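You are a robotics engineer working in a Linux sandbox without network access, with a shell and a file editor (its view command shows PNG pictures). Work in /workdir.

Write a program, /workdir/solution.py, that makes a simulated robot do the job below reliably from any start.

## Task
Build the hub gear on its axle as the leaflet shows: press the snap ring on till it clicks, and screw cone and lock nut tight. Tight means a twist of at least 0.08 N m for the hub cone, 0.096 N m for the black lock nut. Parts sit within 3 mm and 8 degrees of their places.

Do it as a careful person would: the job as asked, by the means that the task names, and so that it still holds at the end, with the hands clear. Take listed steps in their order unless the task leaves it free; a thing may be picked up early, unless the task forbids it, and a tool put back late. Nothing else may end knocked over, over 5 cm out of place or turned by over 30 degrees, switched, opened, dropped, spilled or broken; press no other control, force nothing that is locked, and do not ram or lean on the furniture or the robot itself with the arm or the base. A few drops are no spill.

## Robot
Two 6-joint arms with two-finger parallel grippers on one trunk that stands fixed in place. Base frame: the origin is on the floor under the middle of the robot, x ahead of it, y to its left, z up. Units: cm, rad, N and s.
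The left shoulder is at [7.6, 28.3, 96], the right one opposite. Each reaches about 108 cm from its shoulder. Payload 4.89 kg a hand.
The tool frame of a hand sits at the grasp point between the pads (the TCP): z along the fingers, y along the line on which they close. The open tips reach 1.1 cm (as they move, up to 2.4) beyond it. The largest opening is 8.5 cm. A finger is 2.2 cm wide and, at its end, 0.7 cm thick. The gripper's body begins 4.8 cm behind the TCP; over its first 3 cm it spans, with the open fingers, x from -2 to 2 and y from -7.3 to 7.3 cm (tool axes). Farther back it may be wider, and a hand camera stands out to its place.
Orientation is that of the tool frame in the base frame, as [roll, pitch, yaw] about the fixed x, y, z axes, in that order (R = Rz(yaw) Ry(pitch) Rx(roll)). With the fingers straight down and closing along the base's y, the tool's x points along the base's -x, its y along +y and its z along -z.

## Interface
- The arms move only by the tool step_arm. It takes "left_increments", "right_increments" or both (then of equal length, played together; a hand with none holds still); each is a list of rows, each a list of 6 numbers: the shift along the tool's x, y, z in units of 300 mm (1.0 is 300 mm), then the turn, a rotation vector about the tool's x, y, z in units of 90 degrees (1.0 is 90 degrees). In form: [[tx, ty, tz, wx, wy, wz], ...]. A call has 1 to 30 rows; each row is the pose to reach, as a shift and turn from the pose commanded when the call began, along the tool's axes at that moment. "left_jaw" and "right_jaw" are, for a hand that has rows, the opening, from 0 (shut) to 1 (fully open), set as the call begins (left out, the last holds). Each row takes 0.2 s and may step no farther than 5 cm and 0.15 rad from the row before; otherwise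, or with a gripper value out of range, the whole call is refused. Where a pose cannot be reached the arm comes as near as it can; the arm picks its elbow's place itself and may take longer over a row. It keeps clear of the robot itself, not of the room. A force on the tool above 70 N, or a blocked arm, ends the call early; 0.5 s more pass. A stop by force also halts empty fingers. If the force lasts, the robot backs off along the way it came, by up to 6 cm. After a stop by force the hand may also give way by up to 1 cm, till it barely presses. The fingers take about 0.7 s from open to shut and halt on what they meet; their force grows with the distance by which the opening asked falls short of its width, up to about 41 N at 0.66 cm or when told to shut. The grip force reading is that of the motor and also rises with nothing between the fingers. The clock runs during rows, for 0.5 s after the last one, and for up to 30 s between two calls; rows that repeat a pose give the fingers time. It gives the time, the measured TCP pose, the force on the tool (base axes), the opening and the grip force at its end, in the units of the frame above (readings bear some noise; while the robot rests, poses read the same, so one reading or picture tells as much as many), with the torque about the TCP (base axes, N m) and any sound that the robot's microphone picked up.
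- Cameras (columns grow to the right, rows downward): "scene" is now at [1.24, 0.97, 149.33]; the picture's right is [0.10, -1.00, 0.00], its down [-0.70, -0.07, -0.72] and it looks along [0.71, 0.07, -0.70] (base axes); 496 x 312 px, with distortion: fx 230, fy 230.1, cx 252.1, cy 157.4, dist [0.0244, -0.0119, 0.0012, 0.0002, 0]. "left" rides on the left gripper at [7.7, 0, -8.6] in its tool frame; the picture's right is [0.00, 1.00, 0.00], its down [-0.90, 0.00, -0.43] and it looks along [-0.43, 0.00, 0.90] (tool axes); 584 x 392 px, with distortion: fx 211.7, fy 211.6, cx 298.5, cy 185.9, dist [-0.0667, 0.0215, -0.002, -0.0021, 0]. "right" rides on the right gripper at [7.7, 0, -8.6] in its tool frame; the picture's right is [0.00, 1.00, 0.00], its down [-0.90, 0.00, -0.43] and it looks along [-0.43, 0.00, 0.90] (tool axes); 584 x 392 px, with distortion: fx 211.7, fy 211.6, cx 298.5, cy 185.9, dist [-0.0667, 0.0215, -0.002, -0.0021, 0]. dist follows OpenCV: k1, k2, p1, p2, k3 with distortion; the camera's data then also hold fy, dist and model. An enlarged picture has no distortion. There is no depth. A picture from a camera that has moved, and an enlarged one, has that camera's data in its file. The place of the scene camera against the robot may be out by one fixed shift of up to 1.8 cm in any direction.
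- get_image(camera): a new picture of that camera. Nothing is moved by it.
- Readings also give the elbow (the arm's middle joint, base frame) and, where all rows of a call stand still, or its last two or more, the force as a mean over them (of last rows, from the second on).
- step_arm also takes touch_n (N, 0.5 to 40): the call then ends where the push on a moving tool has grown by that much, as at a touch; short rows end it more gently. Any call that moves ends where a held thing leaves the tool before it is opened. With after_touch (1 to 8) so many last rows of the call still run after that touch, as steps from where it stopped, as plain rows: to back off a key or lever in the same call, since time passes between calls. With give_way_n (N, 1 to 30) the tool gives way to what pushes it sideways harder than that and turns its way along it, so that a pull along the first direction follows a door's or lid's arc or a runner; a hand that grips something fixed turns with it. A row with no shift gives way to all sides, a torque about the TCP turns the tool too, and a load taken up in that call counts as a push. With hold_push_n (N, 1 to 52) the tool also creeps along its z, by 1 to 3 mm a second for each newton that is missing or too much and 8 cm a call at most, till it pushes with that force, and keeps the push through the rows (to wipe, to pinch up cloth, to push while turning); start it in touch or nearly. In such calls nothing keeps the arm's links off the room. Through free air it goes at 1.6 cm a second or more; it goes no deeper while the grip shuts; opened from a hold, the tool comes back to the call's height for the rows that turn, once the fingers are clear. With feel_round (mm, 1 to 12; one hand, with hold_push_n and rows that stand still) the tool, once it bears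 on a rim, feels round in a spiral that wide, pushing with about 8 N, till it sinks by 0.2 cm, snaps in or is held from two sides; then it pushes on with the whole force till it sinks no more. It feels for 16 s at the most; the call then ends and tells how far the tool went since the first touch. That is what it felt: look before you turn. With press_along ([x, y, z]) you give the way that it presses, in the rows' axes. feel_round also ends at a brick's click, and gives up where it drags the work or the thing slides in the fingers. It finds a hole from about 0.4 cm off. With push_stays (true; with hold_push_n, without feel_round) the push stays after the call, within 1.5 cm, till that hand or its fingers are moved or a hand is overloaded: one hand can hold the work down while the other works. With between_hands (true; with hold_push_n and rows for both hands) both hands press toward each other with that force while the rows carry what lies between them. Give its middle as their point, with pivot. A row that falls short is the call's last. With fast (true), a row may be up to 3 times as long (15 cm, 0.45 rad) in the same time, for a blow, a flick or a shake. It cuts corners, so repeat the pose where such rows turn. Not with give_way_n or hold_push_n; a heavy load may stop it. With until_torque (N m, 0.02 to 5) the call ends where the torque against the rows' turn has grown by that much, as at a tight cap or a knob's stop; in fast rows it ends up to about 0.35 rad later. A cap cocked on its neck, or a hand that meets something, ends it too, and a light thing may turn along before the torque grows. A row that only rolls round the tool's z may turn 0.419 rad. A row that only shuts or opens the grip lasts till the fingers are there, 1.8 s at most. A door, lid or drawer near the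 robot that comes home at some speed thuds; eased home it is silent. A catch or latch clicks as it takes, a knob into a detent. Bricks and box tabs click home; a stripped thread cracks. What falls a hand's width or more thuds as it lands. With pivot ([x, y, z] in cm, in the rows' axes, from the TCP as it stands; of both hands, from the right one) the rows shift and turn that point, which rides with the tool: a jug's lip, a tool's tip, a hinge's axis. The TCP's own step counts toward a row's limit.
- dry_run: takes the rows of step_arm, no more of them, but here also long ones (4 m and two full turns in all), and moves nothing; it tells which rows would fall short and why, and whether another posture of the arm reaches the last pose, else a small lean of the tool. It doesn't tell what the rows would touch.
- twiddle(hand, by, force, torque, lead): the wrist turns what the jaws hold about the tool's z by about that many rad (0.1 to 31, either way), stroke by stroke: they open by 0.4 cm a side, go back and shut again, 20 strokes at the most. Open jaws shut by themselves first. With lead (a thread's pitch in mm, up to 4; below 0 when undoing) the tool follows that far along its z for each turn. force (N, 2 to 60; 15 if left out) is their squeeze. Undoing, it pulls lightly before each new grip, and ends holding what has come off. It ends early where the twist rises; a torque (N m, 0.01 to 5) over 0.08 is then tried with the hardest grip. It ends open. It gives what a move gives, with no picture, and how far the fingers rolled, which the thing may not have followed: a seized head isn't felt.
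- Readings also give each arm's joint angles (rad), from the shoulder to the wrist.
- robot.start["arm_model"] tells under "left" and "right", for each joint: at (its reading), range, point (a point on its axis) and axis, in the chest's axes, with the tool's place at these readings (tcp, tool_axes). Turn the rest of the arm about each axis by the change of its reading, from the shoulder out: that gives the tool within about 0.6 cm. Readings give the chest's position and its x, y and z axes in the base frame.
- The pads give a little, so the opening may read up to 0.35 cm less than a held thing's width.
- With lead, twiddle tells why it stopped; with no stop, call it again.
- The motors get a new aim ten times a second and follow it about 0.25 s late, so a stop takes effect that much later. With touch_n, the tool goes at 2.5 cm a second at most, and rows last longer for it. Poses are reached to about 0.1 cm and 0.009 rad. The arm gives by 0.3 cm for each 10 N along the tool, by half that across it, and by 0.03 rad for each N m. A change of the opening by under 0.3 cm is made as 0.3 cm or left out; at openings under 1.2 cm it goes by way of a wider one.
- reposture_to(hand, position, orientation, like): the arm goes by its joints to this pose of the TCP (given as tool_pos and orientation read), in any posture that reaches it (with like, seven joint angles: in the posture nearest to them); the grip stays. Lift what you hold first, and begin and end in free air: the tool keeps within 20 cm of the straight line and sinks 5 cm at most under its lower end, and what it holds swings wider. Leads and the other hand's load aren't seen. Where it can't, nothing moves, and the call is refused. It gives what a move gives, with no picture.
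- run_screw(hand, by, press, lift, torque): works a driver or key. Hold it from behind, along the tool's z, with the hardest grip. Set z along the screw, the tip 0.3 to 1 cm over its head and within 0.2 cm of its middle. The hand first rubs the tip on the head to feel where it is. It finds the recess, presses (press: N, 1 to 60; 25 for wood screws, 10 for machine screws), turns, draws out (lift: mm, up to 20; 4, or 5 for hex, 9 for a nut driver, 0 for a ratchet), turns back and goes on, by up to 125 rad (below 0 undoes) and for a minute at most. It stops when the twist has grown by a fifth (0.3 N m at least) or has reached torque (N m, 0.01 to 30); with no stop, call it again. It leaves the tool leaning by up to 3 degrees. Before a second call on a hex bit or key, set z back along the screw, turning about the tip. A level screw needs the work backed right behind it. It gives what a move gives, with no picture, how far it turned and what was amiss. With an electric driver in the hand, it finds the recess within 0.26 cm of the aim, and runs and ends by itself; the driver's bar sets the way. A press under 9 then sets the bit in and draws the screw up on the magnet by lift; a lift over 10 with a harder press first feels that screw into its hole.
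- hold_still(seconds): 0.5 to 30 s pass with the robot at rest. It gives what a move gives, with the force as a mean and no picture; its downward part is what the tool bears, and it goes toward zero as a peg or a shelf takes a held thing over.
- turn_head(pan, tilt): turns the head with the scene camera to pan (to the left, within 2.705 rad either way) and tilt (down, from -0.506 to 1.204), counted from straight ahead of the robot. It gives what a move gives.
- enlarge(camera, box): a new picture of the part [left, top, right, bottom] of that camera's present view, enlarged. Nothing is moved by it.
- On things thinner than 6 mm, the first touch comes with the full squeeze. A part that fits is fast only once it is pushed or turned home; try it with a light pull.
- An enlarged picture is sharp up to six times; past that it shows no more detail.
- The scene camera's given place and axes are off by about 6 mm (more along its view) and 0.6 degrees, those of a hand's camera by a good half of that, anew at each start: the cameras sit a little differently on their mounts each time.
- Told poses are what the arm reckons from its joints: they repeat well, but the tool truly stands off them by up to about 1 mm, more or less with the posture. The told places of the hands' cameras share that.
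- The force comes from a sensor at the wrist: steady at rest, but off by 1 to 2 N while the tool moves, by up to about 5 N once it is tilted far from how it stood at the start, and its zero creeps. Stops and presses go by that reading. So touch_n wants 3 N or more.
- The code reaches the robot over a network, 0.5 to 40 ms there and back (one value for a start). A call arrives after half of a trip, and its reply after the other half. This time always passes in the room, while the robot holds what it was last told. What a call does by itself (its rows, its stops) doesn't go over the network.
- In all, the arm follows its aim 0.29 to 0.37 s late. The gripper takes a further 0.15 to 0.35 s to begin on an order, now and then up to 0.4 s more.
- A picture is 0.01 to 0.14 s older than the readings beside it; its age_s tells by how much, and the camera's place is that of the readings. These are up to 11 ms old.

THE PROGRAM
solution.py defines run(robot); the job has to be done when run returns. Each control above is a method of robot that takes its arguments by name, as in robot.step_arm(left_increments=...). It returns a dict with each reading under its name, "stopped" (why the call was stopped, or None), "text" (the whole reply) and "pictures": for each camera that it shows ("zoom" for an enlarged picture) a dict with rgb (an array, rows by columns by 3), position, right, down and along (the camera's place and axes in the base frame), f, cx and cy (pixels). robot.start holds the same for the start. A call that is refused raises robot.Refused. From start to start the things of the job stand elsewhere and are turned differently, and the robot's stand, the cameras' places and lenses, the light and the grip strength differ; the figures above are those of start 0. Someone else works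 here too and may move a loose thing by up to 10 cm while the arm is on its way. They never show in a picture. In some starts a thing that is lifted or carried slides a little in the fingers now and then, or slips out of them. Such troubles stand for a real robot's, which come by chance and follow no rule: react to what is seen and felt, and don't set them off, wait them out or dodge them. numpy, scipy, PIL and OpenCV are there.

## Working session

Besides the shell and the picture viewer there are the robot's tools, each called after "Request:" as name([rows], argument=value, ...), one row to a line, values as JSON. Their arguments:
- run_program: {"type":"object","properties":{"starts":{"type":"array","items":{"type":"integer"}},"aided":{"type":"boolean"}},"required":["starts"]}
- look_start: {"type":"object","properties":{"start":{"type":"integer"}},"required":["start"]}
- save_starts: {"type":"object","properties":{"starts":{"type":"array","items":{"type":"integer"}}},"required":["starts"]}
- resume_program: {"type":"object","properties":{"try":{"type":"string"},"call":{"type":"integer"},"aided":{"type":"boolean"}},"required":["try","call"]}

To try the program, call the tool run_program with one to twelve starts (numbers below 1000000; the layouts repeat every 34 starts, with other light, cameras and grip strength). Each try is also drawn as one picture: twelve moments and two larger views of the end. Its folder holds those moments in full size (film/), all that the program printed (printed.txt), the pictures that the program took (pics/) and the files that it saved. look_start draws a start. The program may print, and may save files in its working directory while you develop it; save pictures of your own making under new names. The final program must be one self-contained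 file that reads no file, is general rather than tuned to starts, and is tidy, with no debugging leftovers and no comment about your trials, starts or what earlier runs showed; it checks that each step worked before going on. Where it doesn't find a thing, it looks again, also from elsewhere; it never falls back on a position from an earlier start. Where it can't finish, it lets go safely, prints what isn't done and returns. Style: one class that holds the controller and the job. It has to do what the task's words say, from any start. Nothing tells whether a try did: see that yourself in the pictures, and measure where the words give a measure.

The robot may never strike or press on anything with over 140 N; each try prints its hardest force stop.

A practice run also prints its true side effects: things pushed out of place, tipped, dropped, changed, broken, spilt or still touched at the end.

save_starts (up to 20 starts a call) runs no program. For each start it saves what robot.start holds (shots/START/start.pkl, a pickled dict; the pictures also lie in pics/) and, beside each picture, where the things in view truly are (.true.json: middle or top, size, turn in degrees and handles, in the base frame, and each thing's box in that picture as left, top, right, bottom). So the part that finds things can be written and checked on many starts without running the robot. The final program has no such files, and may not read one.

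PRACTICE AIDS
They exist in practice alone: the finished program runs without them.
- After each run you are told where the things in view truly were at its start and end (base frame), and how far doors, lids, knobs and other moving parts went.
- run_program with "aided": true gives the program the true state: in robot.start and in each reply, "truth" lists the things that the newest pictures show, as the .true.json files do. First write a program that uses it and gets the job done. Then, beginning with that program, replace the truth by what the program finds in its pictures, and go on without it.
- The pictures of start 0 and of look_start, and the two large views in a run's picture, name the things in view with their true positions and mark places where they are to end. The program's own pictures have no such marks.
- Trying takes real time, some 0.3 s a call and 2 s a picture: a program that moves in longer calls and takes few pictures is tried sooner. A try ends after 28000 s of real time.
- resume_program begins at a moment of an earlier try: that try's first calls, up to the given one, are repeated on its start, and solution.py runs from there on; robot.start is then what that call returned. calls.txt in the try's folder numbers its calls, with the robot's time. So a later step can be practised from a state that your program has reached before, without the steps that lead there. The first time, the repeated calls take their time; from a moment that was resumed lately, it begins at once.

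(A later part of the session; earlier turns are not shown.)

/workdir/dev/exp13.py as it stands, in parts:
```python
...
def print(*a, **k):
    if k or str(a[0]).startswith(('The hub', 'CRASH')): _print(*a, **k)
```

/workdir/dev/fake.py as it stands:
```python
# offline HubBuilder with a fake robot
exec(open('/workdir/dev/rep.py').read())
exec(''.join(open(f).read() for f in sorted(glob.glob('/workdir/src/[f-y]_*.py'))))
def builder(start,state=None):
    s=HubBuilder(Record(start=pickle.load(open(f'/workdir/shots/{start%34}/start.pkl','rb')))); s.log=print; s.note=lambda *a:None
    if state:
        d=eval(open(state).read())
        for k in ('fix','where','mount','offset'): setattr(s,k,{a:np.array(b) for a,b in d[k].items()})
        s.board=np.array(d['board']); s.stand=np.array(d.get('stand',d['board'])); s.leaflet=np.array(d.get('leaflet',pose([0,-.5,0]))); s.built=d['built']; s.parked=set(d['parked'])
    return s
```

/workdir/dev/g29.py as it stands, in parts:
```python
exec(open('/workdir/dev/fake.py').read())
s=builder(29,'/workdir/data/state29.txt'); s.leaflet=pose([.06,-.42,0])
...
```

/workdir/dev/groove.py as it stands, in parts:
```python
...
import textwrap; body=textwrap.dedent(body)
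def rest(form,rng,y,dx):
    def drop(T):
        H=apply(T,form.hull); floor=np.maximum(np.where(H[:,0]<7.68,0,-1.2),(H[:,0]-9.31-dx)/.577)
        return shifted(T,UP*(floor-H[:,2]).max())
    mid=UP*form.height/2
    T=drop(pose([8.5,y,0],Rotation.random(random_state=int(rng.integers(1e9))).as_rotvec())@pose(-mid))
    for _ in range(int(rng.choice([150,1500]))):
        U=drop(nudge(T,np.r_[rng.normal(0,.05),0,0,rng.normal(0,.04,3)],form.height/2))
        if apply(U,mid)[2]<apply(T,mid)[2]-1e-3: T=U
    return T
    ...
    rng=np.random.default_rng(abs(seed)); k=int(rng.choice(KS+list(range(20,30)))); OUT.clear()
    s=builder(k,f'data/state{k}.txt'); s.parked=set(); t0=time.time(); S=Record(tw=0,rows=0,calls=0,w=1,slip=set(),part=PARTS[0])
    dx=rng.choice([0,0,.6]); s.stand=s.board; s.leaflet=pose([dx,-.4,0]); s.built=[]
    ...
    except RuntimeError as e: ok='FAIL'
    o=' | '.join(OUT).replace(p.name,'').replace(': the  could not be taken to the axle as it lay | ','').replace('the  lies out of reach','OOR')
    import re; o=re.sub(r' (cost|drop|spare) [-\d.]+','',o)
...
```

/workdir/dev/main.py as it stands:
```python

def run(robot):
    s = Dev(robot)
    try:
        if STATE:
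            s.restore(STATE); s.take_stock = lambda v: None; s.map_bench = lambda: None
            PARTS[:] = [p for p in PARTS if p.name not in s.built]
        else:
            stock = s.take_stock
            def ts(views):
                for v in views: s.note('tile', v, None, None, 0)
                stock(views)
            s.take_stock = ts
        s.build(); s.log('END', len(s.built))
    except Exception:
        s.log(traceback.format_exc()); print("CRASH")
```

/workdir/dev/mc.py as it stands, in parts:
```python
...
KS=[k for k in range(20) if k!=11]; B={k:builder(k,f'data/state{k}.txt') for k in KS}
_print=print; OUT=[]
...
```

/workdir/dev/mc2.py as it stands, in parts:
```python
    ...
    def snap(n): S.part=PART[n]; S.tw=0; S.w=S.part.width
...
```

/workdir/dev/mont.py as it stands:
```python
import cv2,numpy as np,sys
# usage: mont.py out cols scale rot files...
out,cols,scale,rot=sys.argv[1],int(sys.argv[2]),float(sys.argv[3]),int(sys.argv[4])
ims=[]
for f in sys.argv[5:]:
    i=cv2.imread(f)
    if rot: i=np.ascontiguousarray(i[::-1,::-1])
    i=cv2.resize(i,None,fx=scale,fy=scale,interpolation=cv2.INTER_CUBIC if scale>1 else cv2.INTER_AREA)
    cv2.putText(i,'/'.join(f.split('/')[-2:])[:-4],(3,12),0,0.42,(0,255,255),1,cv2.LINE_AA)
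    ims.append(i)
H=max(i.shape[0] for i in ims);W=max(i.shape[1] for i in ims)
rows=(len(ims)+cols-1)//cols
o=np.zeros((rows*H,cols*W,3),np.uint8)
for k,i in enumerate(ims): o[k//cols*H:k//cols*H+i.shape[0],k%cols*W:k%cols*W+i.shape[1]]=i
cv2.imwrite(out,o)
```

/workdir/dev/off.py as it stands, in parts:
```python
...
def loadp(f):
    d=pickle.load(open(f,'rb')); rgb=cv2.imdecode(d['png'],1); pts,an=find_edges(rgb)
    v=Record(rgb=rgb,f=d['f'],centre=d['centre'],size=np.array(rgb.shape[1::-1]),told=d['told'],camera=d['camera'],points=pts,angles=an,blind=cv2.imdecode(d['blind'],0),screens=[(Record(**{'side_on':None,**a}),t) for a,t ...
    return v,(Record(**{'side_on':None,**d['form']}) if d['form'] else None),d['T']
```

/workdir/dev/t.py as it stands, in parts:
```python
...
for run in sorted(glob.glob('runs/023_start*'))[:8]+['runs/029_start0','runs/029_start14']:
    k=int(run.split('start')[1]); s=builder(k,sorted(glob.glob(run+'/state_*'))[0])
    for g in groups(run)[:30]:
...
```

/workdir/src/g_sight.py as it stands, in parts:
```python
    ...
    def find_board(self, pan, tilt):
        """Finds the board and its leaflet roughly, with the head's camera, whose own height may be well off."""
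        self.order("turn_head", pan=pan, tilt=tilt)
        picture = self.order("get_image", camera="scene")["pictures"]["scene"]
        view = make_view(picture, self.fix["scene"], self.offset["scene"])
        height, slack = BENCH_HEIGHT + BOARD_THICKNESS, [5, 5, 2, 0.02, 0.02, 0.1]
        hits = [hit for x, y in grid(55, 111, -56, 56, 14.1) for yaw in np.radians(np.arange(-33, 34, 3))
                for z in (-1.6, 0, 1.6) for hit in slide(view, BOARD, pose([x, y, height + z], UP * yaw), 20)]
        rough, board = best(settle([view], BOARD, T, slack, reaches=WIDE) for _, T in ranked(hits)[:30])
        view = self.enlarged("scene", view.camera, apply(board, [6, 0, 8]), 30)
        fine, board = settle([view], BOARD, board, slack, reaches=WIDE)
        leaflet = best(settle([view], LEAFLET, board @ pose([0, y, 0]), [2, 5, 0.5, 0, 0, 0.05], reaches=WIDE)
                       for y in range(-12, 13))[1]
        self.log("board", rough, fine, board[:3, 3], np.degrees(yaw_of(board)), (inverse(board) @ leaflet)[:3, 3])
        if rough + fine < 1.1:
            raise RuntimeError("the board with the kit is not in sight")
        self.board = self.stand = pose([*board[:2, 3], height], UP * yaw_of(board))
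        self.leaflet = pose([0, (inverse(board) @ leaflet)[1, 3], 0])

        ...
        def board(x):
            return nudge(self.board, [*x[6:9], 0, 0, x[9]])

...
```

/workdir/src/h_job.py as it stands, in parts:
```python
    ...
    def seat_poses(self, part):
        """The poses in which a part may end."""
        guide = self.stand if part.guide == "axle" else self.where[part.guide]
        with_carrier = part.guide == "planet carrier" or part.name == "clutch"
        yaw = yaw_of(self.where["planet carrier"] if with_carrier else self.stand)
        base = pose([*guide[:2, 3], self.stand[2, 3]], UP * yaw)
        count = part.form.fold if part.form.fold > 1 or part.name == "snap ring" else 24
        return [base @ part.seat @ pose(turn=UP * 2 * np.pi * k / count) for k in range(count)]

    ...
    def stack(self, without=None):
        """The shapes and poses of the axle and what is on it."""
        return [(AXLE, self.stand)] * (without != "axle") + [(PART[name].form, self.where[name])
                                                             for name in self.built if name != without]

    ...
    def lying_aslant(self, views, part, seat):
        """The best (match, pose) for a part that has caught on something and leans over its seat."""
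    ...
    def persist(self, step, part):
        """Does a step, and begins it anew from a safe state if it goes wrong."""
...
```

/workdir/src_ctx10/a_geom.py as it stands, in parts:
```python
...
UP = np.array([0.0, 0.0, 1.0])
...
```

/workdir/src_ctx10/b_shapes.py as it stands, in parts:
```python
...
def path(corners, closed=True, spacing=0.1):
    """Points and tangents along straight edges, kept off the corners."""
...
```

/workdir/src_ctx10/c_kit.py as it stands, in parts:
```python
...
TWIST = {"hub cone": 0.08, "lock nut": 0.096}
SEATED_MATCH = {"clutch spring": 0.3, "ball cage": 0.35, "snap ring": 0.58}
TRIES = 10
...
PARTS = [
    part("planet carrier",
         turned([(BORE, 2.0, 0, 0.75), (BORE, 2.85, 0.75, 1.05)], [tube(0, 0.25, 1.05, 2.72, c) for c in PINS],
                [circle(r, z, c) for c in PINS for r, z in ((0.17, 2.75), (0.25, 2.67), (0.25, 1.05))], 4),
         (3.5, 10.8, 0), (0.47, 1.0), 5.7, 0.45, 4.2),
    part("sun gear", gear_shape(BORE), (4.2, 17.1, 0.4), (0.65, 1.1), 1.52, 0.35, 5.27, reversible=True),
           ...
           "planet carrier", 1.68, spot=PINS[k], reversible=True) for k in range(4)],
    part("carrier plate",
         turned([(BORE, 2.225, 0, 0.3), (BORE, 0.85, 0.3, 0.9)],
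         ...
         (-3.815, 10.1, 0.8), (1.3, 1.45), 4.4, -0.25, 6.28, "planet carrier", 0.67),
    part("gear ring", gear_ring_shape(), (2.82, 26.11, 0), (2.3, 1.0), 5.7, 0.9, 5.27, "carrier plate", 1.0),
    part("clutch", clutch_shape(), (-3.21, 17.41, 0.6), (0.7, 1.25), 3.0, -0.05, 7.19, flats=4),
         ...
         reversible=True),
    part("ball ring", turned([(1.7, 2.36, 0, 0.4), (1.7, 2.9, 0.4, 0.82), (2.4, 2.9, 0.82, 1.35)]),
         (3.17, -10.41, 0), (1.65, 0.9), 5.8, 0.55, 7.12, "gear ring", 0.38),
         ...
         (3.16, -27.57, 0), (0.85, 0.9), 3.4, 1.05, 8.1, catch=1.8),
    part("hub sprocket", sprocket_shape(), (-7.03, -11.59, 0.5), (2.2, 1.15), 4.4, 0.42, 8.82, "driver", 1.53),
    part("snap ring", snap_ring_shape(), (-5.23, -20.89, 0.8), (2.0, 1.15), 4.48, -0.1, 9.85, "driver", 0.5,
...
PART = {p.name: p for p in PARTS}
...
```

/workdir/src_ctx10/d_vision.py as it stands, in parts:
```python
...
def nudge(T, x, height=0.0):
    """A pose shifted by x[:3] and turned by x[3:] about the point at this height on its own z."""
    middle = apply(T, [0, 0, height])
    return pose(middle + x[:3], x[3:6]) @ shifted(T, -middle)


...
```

View /workdir/pics/m.png

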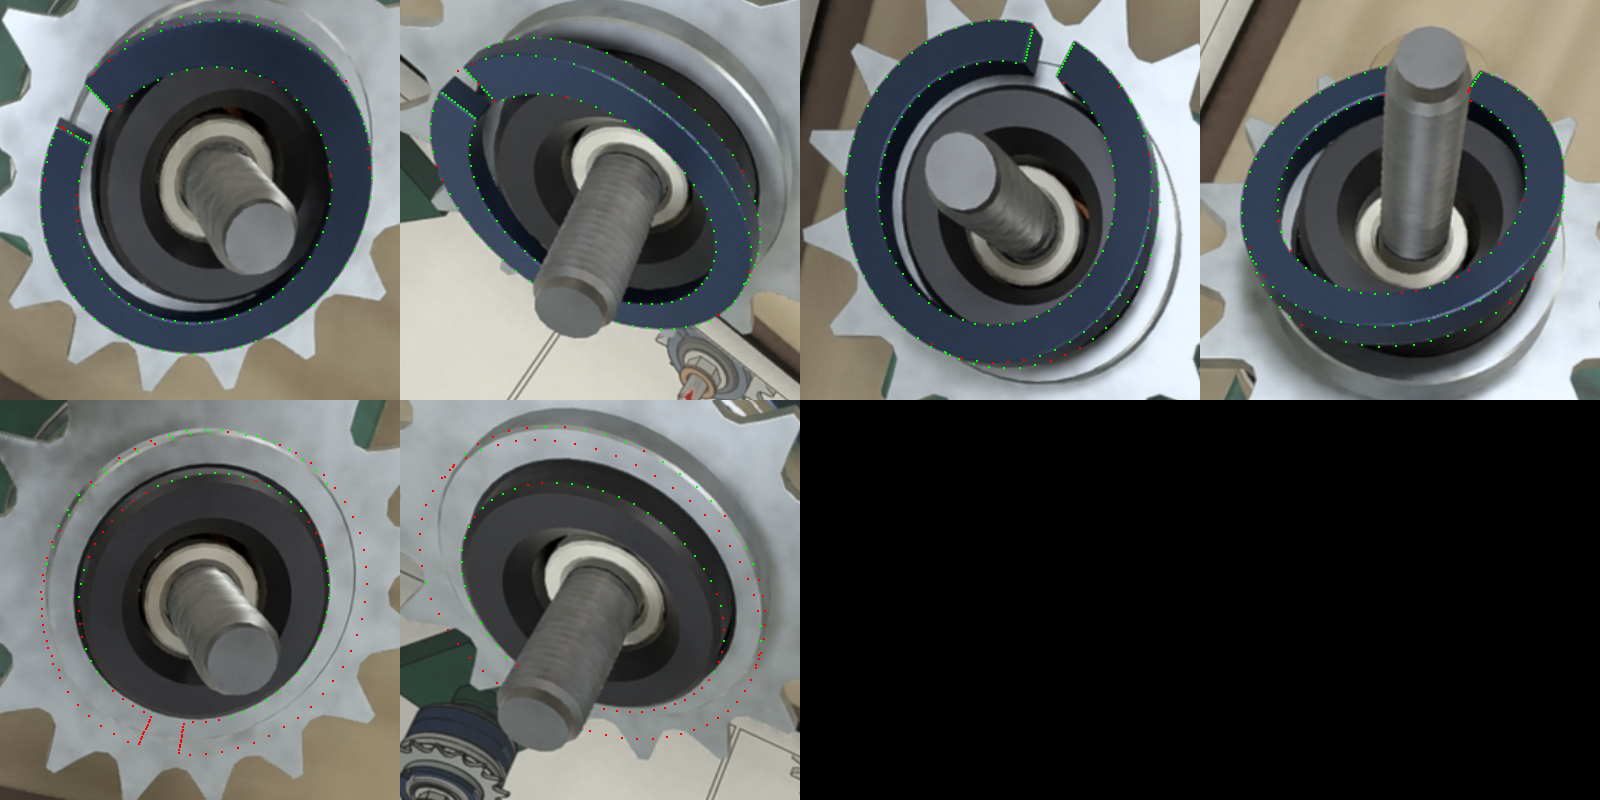

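```bash
cd /workdir && sed -i 's/if rough + fine < 1.1:/if rough + fine < 1.2:/' src/g_sight.py && cat > dev/absent.py <<'E'
exec(open('/workdir/dev/fake.py').read())
for run in sys.argv[1:]:
    k=int(run.split('start')[1]); S=sorted(glob.glob(run+'/state_*'),key=lambda f:int(f.split('_')[-1][:-4])); o=[]
    for i,p in enumerate(PARTS[1:],1):
        fs=sorted(glob.glob(run+'/*_after_'+PARTS[i-1].name.replace(' ','_')+'.pkl'))[-2:]
        s=builder(k,S[i]); assert len(s.built)==i; V=[loadp(f)[0] for f in fs]
        for v in V: v.screens=s.stack(p.name)
        seat=s.seat_poses(p)[0]; s.where[p.name]=seat; t0=time.time(); a,T=s.lying_aslant(V,p,seat)
        o.append('%s %.2f'%(p.name[-9:],a))
    print(run[5:],'; '.join(o),flush=True)
E
(timeout 420 python3 dev/absent.py runs/026_start105 runs/026_start110 > /tmp/a.txt 2>&1 &) ; cat dev/g29.py; python3 - <<'E'
import glob,os
fs=sorted(glob.glob('runs/030_start150/pics/*_zoom.png'),key=lambda f:int(os.path.basename(f).split('_')[0]))[-24:]
os.system('python3 dev/mont.py pics/m.png 6 0.5 0 '+' '.join(fs))
E
awk '$1>500{printf "%s ", substr($4,1,2)} $4=="enlarge" && $1>500{printf "(%s) ", $1}' runs/030_start150/calls.txt
```

```text
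exec(open('/workdir/dev/fake.py').read())
s=builder(29,'/workdir/data/state29.txt'); s.leaflet=pose([.06,-.42,0])
p=PART['hub cone']
for q in PARTS[:PARTS.index(p)]: s.where[q.name]=s.seat_poses(q)[0]; s.built.append(q.name)
if not os.path.exists('/workdir/data/cone29.npy'):
    V=[load('/workdir/runs/027_start29/pics/%d_zoom'%n,s.fix['right']) for n in (672,674,678)]
    sc,T=recognise(V,s.board,p.form,np.array([8.4,2.])); print(sc); np.save('/workdir/data/cone29.npy',T)
    tile([draw(v,[(p.form,T)],crop=300) for v in V],3)
T=np.load('/workdir/data/cone29.npy'); s.where[p.name]=T
tw st st en (504) st en (506) st st st ho ho st st ho ho st ho ho st ho ho st ho ho st ho ho st ho ho st ho ho st ho ho st ho ho st ho ho st st st st st en (548) st en (550) st en (552) st en (554) st st tw st st tw st st en (563) st en (565) st st st ho ho st st ho ho st ho ho st ho ho st st st en (584) st st st st st en (590) st en (592) en (593) st st st st st en (599) st en (601) st st en (604) st st st st st en (610) st en (612) en (613) st st st st st st en (620) st en (622) st st tw st st tw st st tw st st tw st st tw st st tw st st tw st st tw st st tw st st tw st st tw st st tw st st en (661) st en (663) st st st ho ho st st ho ho st ho ho st ho ho st ho ho st ho ho st st st st 
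```

View /workdir/pics/m.png

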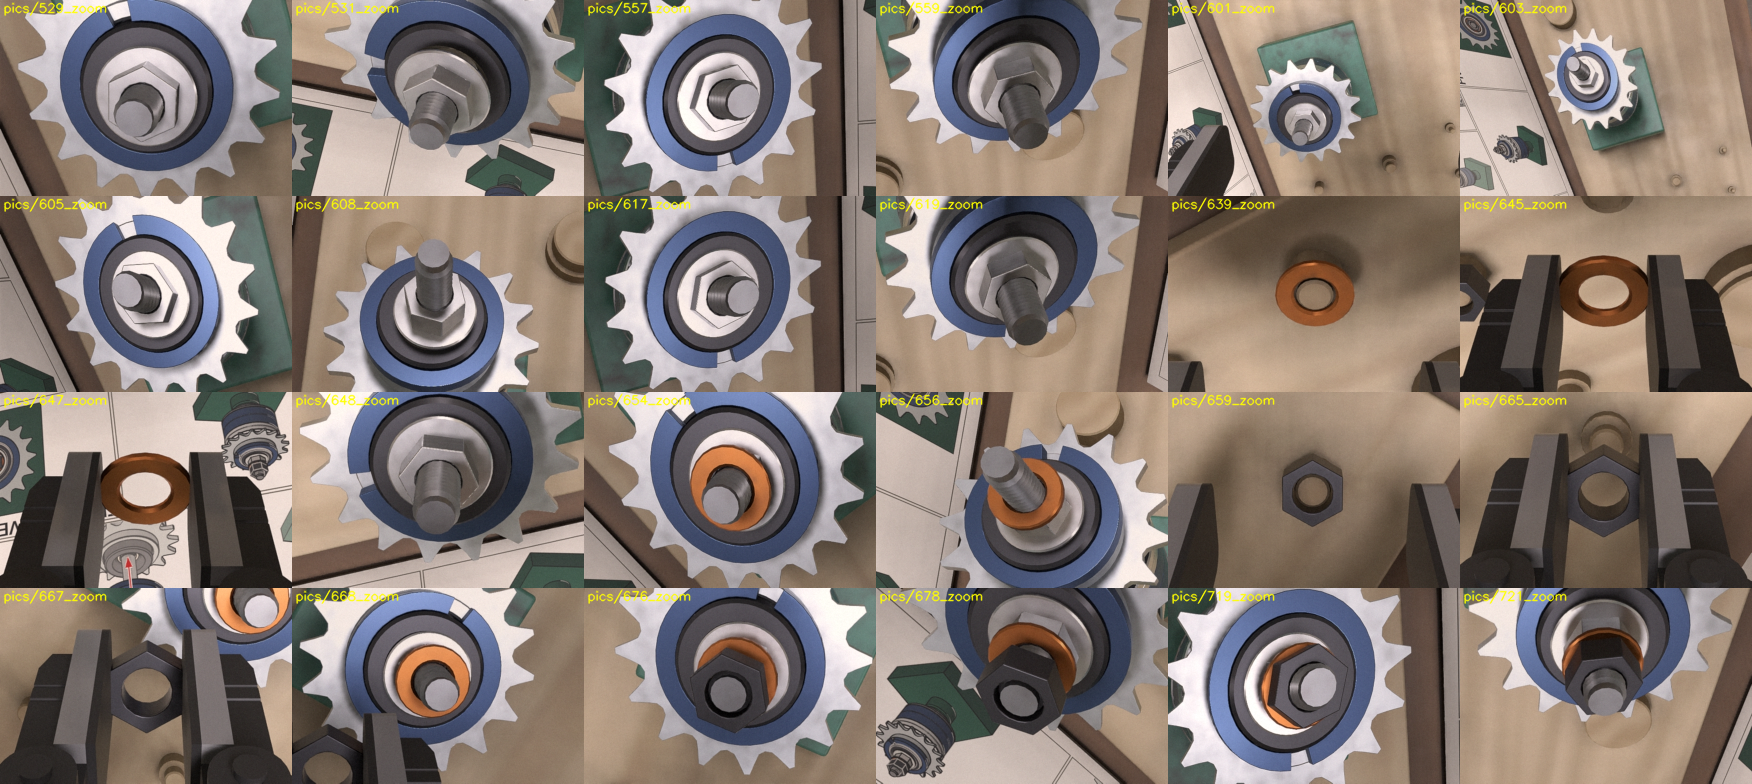

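```bash
cd /workdir && python3 - <<'E'
import glob,os
fs=[]
for k in (30,31,32,138,142,144,150,159,161,165):
    fs+=sorted(glob.glob(f'runs/030_start{k}/pics/*_zoom.png'),key=lambda f:int(os.path.basename(f).split('_')[0]))[-1:]
os.system('python3 dev/mont.py pics/m.png 5 0.6 0 '+' '.join(fs))
E
cat > dev/askew.py <<'E'
src=open('/workdir/dev/groove.py').read(); exec(src[:src.index('def rest')])
for seed in range(int(sys.argv[1]),int(sys.argv[2])):
    rng=np.random.default_rng(seed); k=33 if seed==0 else int(rng.choice(KS+list(range(20,34)))); OUT.clear()
    s=builder(k if k<30 else 0,f'data/state{k}.txt'); s.parked=set(); t0=time.time(); S=Record(tw=0,rows=0,calls=0,w=1,slip=set(),part=PARTS[0])
    s.stand=s.board; s.built=[]; s.where={p.name:s.board@p.home for p in PARTS}
    name,off,z,tilt=[('snap ring',.28,.29,.2),('ball cage',.5,.3,.2),('hub sprocket',.3,1.0,.3),('ball ring',.3,.25,.13),('gear ring',.3,.6,.2),('carrier plate',.03,.66,.03),('driver',.2,1.5,.2),('snap ring',.7,.45,.1)][seed%8]; p=PART[name]
    for q in PARTS[:PARTS.index(p)]: s.where[q.name]=s.seat_poses(q)[0]; s.built.append(q.name)
    a=-.4 if seed==0 else rng.uniform(0,6.3); d=np.array([np.cos(a),np.sin(a),0])
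    T=s.where[p.name]=nudge(s.seat_poses(p)[0],np.r_[d*off+UP*z,np.cross(UP,d)*tilt])
    exec(body); seated=s.is_seated
    s.is_seated=lambda h,p,seat,play: False if p.name in s.where else seated(h,p,seat,play)
    ok='ok'; snap(p.name)
    try: s.persist(s.mount_part,p)
    except RuntimeError as e: ok='FAIL'
    o=' | '.join(OUT).replace(p.name,'').replace(': the  could not be taken to the axle as it lay | ','').replace('the  lies out of reach','OOR')
    _print(seed,k,ok,p.name,'%.0f'%np.degrees(a),'::',o[:170],flush=True)
E
timeout 300 python3 dev/askew.py 0 32; cat /tmp/a.txt
```

```text
0 33 ok snap ring -23 :: PLAN  right lean 0 cost 0.9 gap 0.26 drop 0.0 spare 5.2
1 16 FAIL ball cage 343 :: : OOR | : OOR | : OOR | : OOR | : OOR | : OOR | : OOR | : OOR | : OOR | : OOR
2 28 ok hub sprocket 108 :: PLAN  right lean 0 cost 0.5 gap 0.35 drop 0.0 spare 11.5
3 27 ok ball ring 85 :: PLAN  left lean 0 cost 0.4 gap 0.29 drop 0.0 spare 8.8
4 24 ok gear ring 185 :: PLAN  left lean 0 cost 0.8 gap 0.42 drop 0.1 spare 2.1
5 23 ok carrier plate 292 :: PLAN  left lean 0 cost 0.3 gap 0.34 drop 0.0 spare 3.0
6 15 ok driver 124 :: PLAN  left lean 0 cost 0.4 gap 0.60 drop 0.0 spare 7.4
7 32 ok snap ring 324 :: PLAN  left lean 0 cost 0.4 gap 0.25 drop 0.0 spare 7.0
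8 24 ok snap ring 356 :: PLAN  left lean 10 cost 1.2 gap 0.24 drop 0.0 spare 6.8
026_start105 sun gear 0.13; et gear 1 0.00; et gear 2 0.00; et gear 3 0.21; et gear 4 0.00; ier plate 0.18; gear ring 0.19; clutch 0.21; ch spring 0.29; ng collar 0.31; ball ring 0.18; ball cage 0.00; driver 0.25;  sprocket 0.22; snap ring 0.44; hub cone 0.29; ck washer 0.27; lock nut 0.21
026_start110 sun gear 0.13; et gear 1 0.00; et gear 2 0.34; et gear 3 0.00; et gear 4 0.00; ier plate 0.23; gear ring 0.18; clutch 0.25; ch spring 0.31; ng collar 0.37; ball ring 0.18; ball cage 0.00; driver 0.30;  sprocket 0.19; snap ring 0.37; hub cone 0.29; ck washer 0.33; lock nut 0.21
```

View /workdir/pics/m.png

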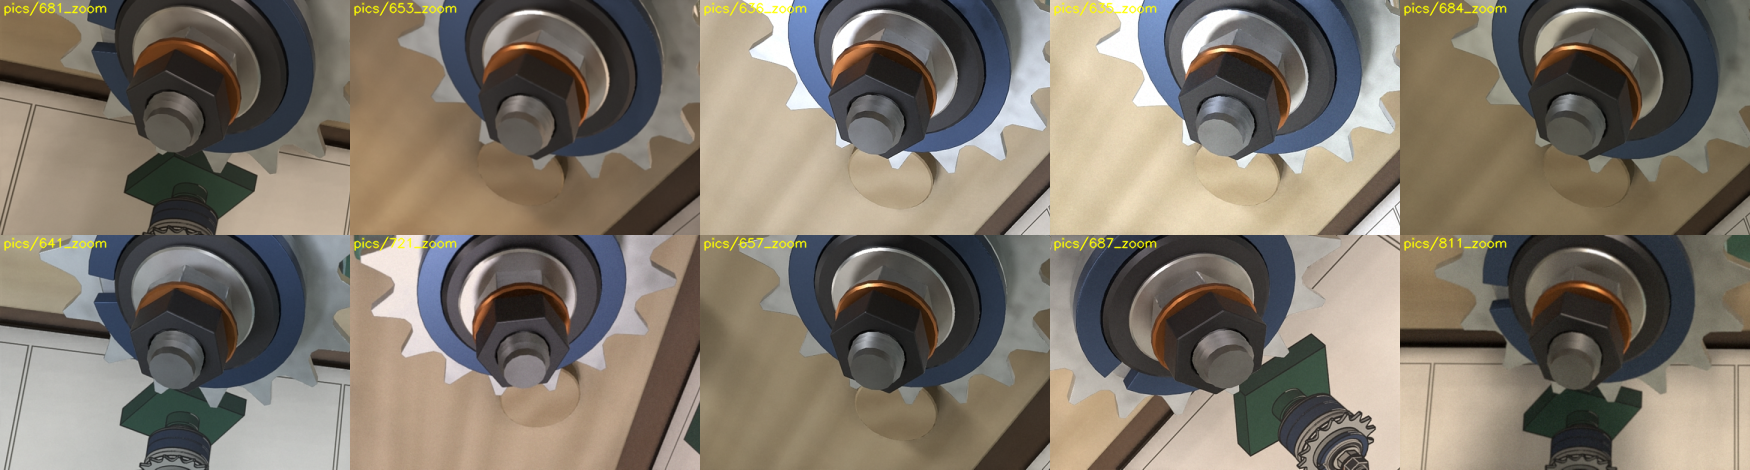

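```bash
cd /workdir && cat dev/final.py && cat dev/build.sh && wc -l src/*
```

```text
# builds the clean solution.py from src/
import glob,re,sys,py_compile
out=[]
for f in sorted(glob.glob('/workdir/src/[a-h]_*.py')):
    for l in open(f):
        if re.search(r'self\.(log|note|snapshot|truth)\(',l) or l.rstrip().endswith('#dev'): continue
        out.append(l)
s=''.join(out).rstrip()+'\n\n\ndef run(robot):\n    HubBuilder(robot).build()\n'
s=re.sub(r'\n+(# -{20,})',r'\n\n\n\1',s)
s=re.sub(r'\n{3,}(    )',r'\n\n\1',s)
dst=sys.argv[1] if len(sys.argv)>1 else '/workdir/solution.py'
open(dst,'w').write(s); py_compile.compile(dst,doraise=True)
for n,l in enumerate(s.split('\n'),1):
    if len(l)>120: print('LONG',n,len(l),l.strip()[:70])
print(len(s.split('\n')),'lines')
#!/bin/bash
# build.sh main.py [statefile]
cd /workdir
cat src/[a-y]_*.py dev/hooks.py > solution.py
if [ -n "$2" ]; then echo "STATE = $(cat $2)" >> solution.py; else echo "STATE = None" >> solution.py; fi
cat $1 >> solution.py
python3 -m py_compile solution.py
    88 src/a_geom.py
   123 src/b_shapes.py
   152 src/c_kit.py
   214 src/d_vision.py
   305 src/e_hand.py
   224 src/f_motion.py
   296 src/g_sight.py
   598 src/h_job.py
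  2000 total
```

```bash
cd /workdir && cat dev/dry.py && (time timeout 550 python3 dev/dry.py 4 14 2>&1 | tail -30)
```

```text
exec(open('/workdir/dev/fake.py').read())
import traceback
def locate(views,form,guess,*a,**k): return .8,guess.copy()
settle=locate; kept_in_range=lambda v,f,T,g:T
for k in map(int,sys.argv[1:]):
    s=builder(k,f'data/state{k}.txt'); s.parked=set(); t0=time.time(); S=Record(tw=0,rows=0,calls=0,w=1,slip=set(os.environ.get('SLIP','').split(',')))
    s.log=lambda *a: a[0] in ('ASIDE',) and print(*a); s.truth=lambda p:''; s.map_bench=lambda:None; s.take_stock=lambda v:None
    def snap(n): S.part=PART[n]; S.tw=0; S.w=S.part.width
    s.snapshot=snap; W=dict(s.where); s.aim={h:s.tool(h) for h in HANDS}
    def recognise(views,board,form,spot): return .8,W[S.part.name]
    s.find_stand=lambda:None
    s.look=lambda h,p,r: Record(camera=s.camera_pose(h,s.tool(h)))
    def order(c,**a):
        r=dict(stopped=None); S.calls+=1
        for h in HANDS:
            if h+'_increments' in a:
                P=[s.aim[h]]+[s.aim[h]@pose(np.array(x[:3])*30,np.array(x[3:])*np.pi/2) for x in a[h+'_increments']]; S.rows+=len(P)-1
                for x,y in zip(P,P[1:]):
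                    d=inverse(x)@y
                    if np.linalg.norm(d[:3,3])>5 or np.linalg.norm(turn_of(d))>.15: print('STEP',S.part.name,np.linalg.norm(d[:3,3]),np.linalg.norm(turn_of(d)))
                if s.spare(h,*P[1:])<0.05: print('REACH',S.part.name,s.spare(h,*P[1:]),[f.name for f in traceback.extract_stack()[-5:-1]])
                r[h+'_tool_pos']=P[-1][:3,3]-s.offset[h]; r[h+'_orientation']=Rotation.from_matrix(P[-1][:3,:3]).as_euler('xyz')
                if h+'_jaw' in a: r[h+'_gripper_width']=max(a[h+'_jaw']*OPEN,S.w if abs(a[h+'_jaw']*OPEN-3.5)>.01 else 0); r[h+'_grip_force']=30*(a[h+'_jaw']*OPEN<S.w); r[h+'_wrist_torque']=[0,0,.2*(a[h+'_jaw']==0)]
                if 'hold_push_n' in a: s.sounds+='snap'
                if s.held[h] and S.part.name in S.slip and len(P)>12: S.slip.discard(S.part.name); r['stopped']='x'
        if c=='twiddle':
            S.tw+=a['by']; r['fingers rolled']=a['by']; r['stopped']='twist' if S.tw>37 else None; h=a['hand']
            r[h+'_orientation']=Rotation.from_matrix((s.tool(h)@pose(turn=UP*a['by']))[:3,:3]).as_euler('xyz')
        s.reading.update(r); return dict(s.reading)
    s.order=order; take=s.take
    def tk(p,plan): S.w=plan.width; return take(p,plan)
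    s.take=tk
    for h in HANDS: s.park(h)
    s.build(); print(k,S.calls,S.rows,'%.0fs'%(time.time()-t0),flush=True)
The hub is built.
4 341 3019 45s
REACH hub cone -0.14807106710127016 ['screw', 'run_down', 'move', 'follow']
REACH hub cone -0.14807106710125595 ['persist', 'screw', 'move', 'follow']
The hub is built.
14 353 3597 61s
real	1m46.754s
user	1m46.080s
sys	0m0.192s
```

```bash
cd /workdir && python3 dev/final.py /tmp/cand.py && diff final_030.py /tmp/cand.py
```

```text
LONG 1661 121 tilts = np.vstack([around(tilt, np.arange(count) * 2 * np.pi / count) 
1976 lines
1132,1150c1132,1148
<     def find_board(self):
<         """Finds the board and its leaflet roughly, with the head's camera."""
<         for pan in (self.reading["head pan, tilt"][0], 0.0, 0.35, -0.35):
<             self.order("turn_head", pan=pan, tilt=0.7)
<             picture = self.order("get_image", camera="scene")["pictures"]["scene"]
<             view = make_view(picture, self.fix["scene"], self.offset["scene"])
<             hits = [hit for x, y in grid(55, 111, -56, 56, 14.1) for yaw in np.radians(np.arange(-33, 34, 3))
<                     for hit in slide(view, BOARD, pose([x, y, BENCH_HEIGHT + BOARD_THICKNESS], UP * yaw), 20)]
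<             slack = [5, 5, 0, 0, 0, 0.1]
<             board = best(settle([view], BOARD, T, slack, reaches=WIDE) for _, T in ranked(hits)[:12])[1]
<             view = self.enlarged("scene", view.camera, apply(board, [6, 0, 8]), 30)
<             score, self.board = settle([view], BOARD, board, slack, reaches=WIDE)
<             leaflet = best(settle([view], LEAFLET, self.board @ pose([0, y, 0]), [2, 5, 0.5, 0, 0, 0.05], reaches=WIDE)
<                            for y in range(-12, 13))[1]
<             if score > 0.35:
<                 self.stand = self.board
<                 self.leaflet = pose([0, (inverse(self.board) @ leaflet)[1, 3], 0])
<                 return
<         raise RuntimeError("the board with the kit is not in sight")
---
>     def find_board(self, pan, tilt):
>         """Finds the board and its leaflet roughly, with the head's camera, whose own height may be well off."""
>         self.order("turn_head", pan=pan, tilt=tilt)
>         picture = self.order("get_image", camera="scene")["pictures"]["scene"]
>         view = make_view(picture, self.fix["scene"], self.offset["scene"])
>         height, slack = BENCH_HEIGHT + BOARD_THICKNESS, [5, 5, 2, 0.02, 0.02, 0.1]
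>         hits = [hit for x, y in grid(55, 111, -56, 56, 14.1) for yaw in np.radians(np.arange(-33, 34, 3))
>                 for z in (-1.6, 0, 1.6) for hit in slide(view, BOARD, pose([x, y, height + z], UP * yaw), 20)]
>         rough, board = best(settle([view], BOARD, T, slack, reaches=WIDE) for _, T in ranked(hits)[:30])
>         view = self.enlarged("scene", view.camera, apply(board, [6, 0, 8]), 30)
>         fine, board = settle([view], BOARD, board, slack, reaches=WIDE)
>         leaflet = best(settle([view], LEAFLET, board @ pose([0, y, 0]), [2, 5, 0.5, 0, 0, 0.05], reaches=WIDE)
>                        for y in range(-12, 13))[1]
>         if rough + fine < 1.2:
>             raise RuntimeError("the board with the kit is not in sight")
>         self.board = self.stand = pose([*board[:2, 3], height], UP * yaw_of(board))
>         self.leaflet = pose([0, (inverse(board) @ leaflet)[1, 3], 0])
1169,1172c1167,1179
<         """Finds the board and sets both hand cameras by it; gives their views."""
<         for hand in HANDS:
<             self.park(hand)
<         self.find_board()
---
>         """Finds the board, with the head turned another way each time that it goes wrong; gives views of it."""
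>         for pan, tilt in ((self.reading["head pan, tilt"][0], 0.7), (0.1, 0.6), (-0.1, 0.8), (0.35, 0.7), (-0.35, 0.7)):
>             for hand in HANDS:
>                 self.park(hand)
>             try:
>                 self.find_board(pan, tilt)
>                 return self.set_cameras()
>             except (RuntimeError, ValueError) as trouble:
>                 print(f"board: {trouble}")
>         raise RuntimeError("the kit is not to be found")
> 
>     def set_cameras(self):
>         """Finds the board exactly and sets both hand cameras by it; gives their views."""
1650a1658,1667
>     def lying_aslant(self, views, part, seat):
>         """The best (match, pose) for a part that has caught on something and leans over its seat."""
>         form, slack = part.form, [0.3, 0.3, 0.4, 0.15, 0.15, 0.2]
>         tilts = np.vstack([around(tilt, np.arange(count) * 2 * np.pi / count) for tilt, count in ((0.2, 8), (0.45, 12))])
>         fits = [locate(views, form, nudge(seat, [0, 0, z, x, y, 0]), slack, 1.5)
>                 for (x, y), z in product(tilts, (0.3, 0.9, 1.6))]
>         fits = [settle(views, form, T @ spin, slack, reaches=WIDE)
>                 for (_, T), spin in product(ranked(fits)[:4], spins(form, max(24 // max(form.fold, 1), 3)))]
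>         return best([(0.0, seat), *(pair for pair in fits if not self.is_another(part, pair[1]))])
> 
1668a1686,1689
>         if amiss[1] is not None or score < enough:
>             aslant = self.lying_aslant(views, part, seat)
>             if aslant[0] > max(score + 0.05, 0.55):
>                 score, T = aslant
```

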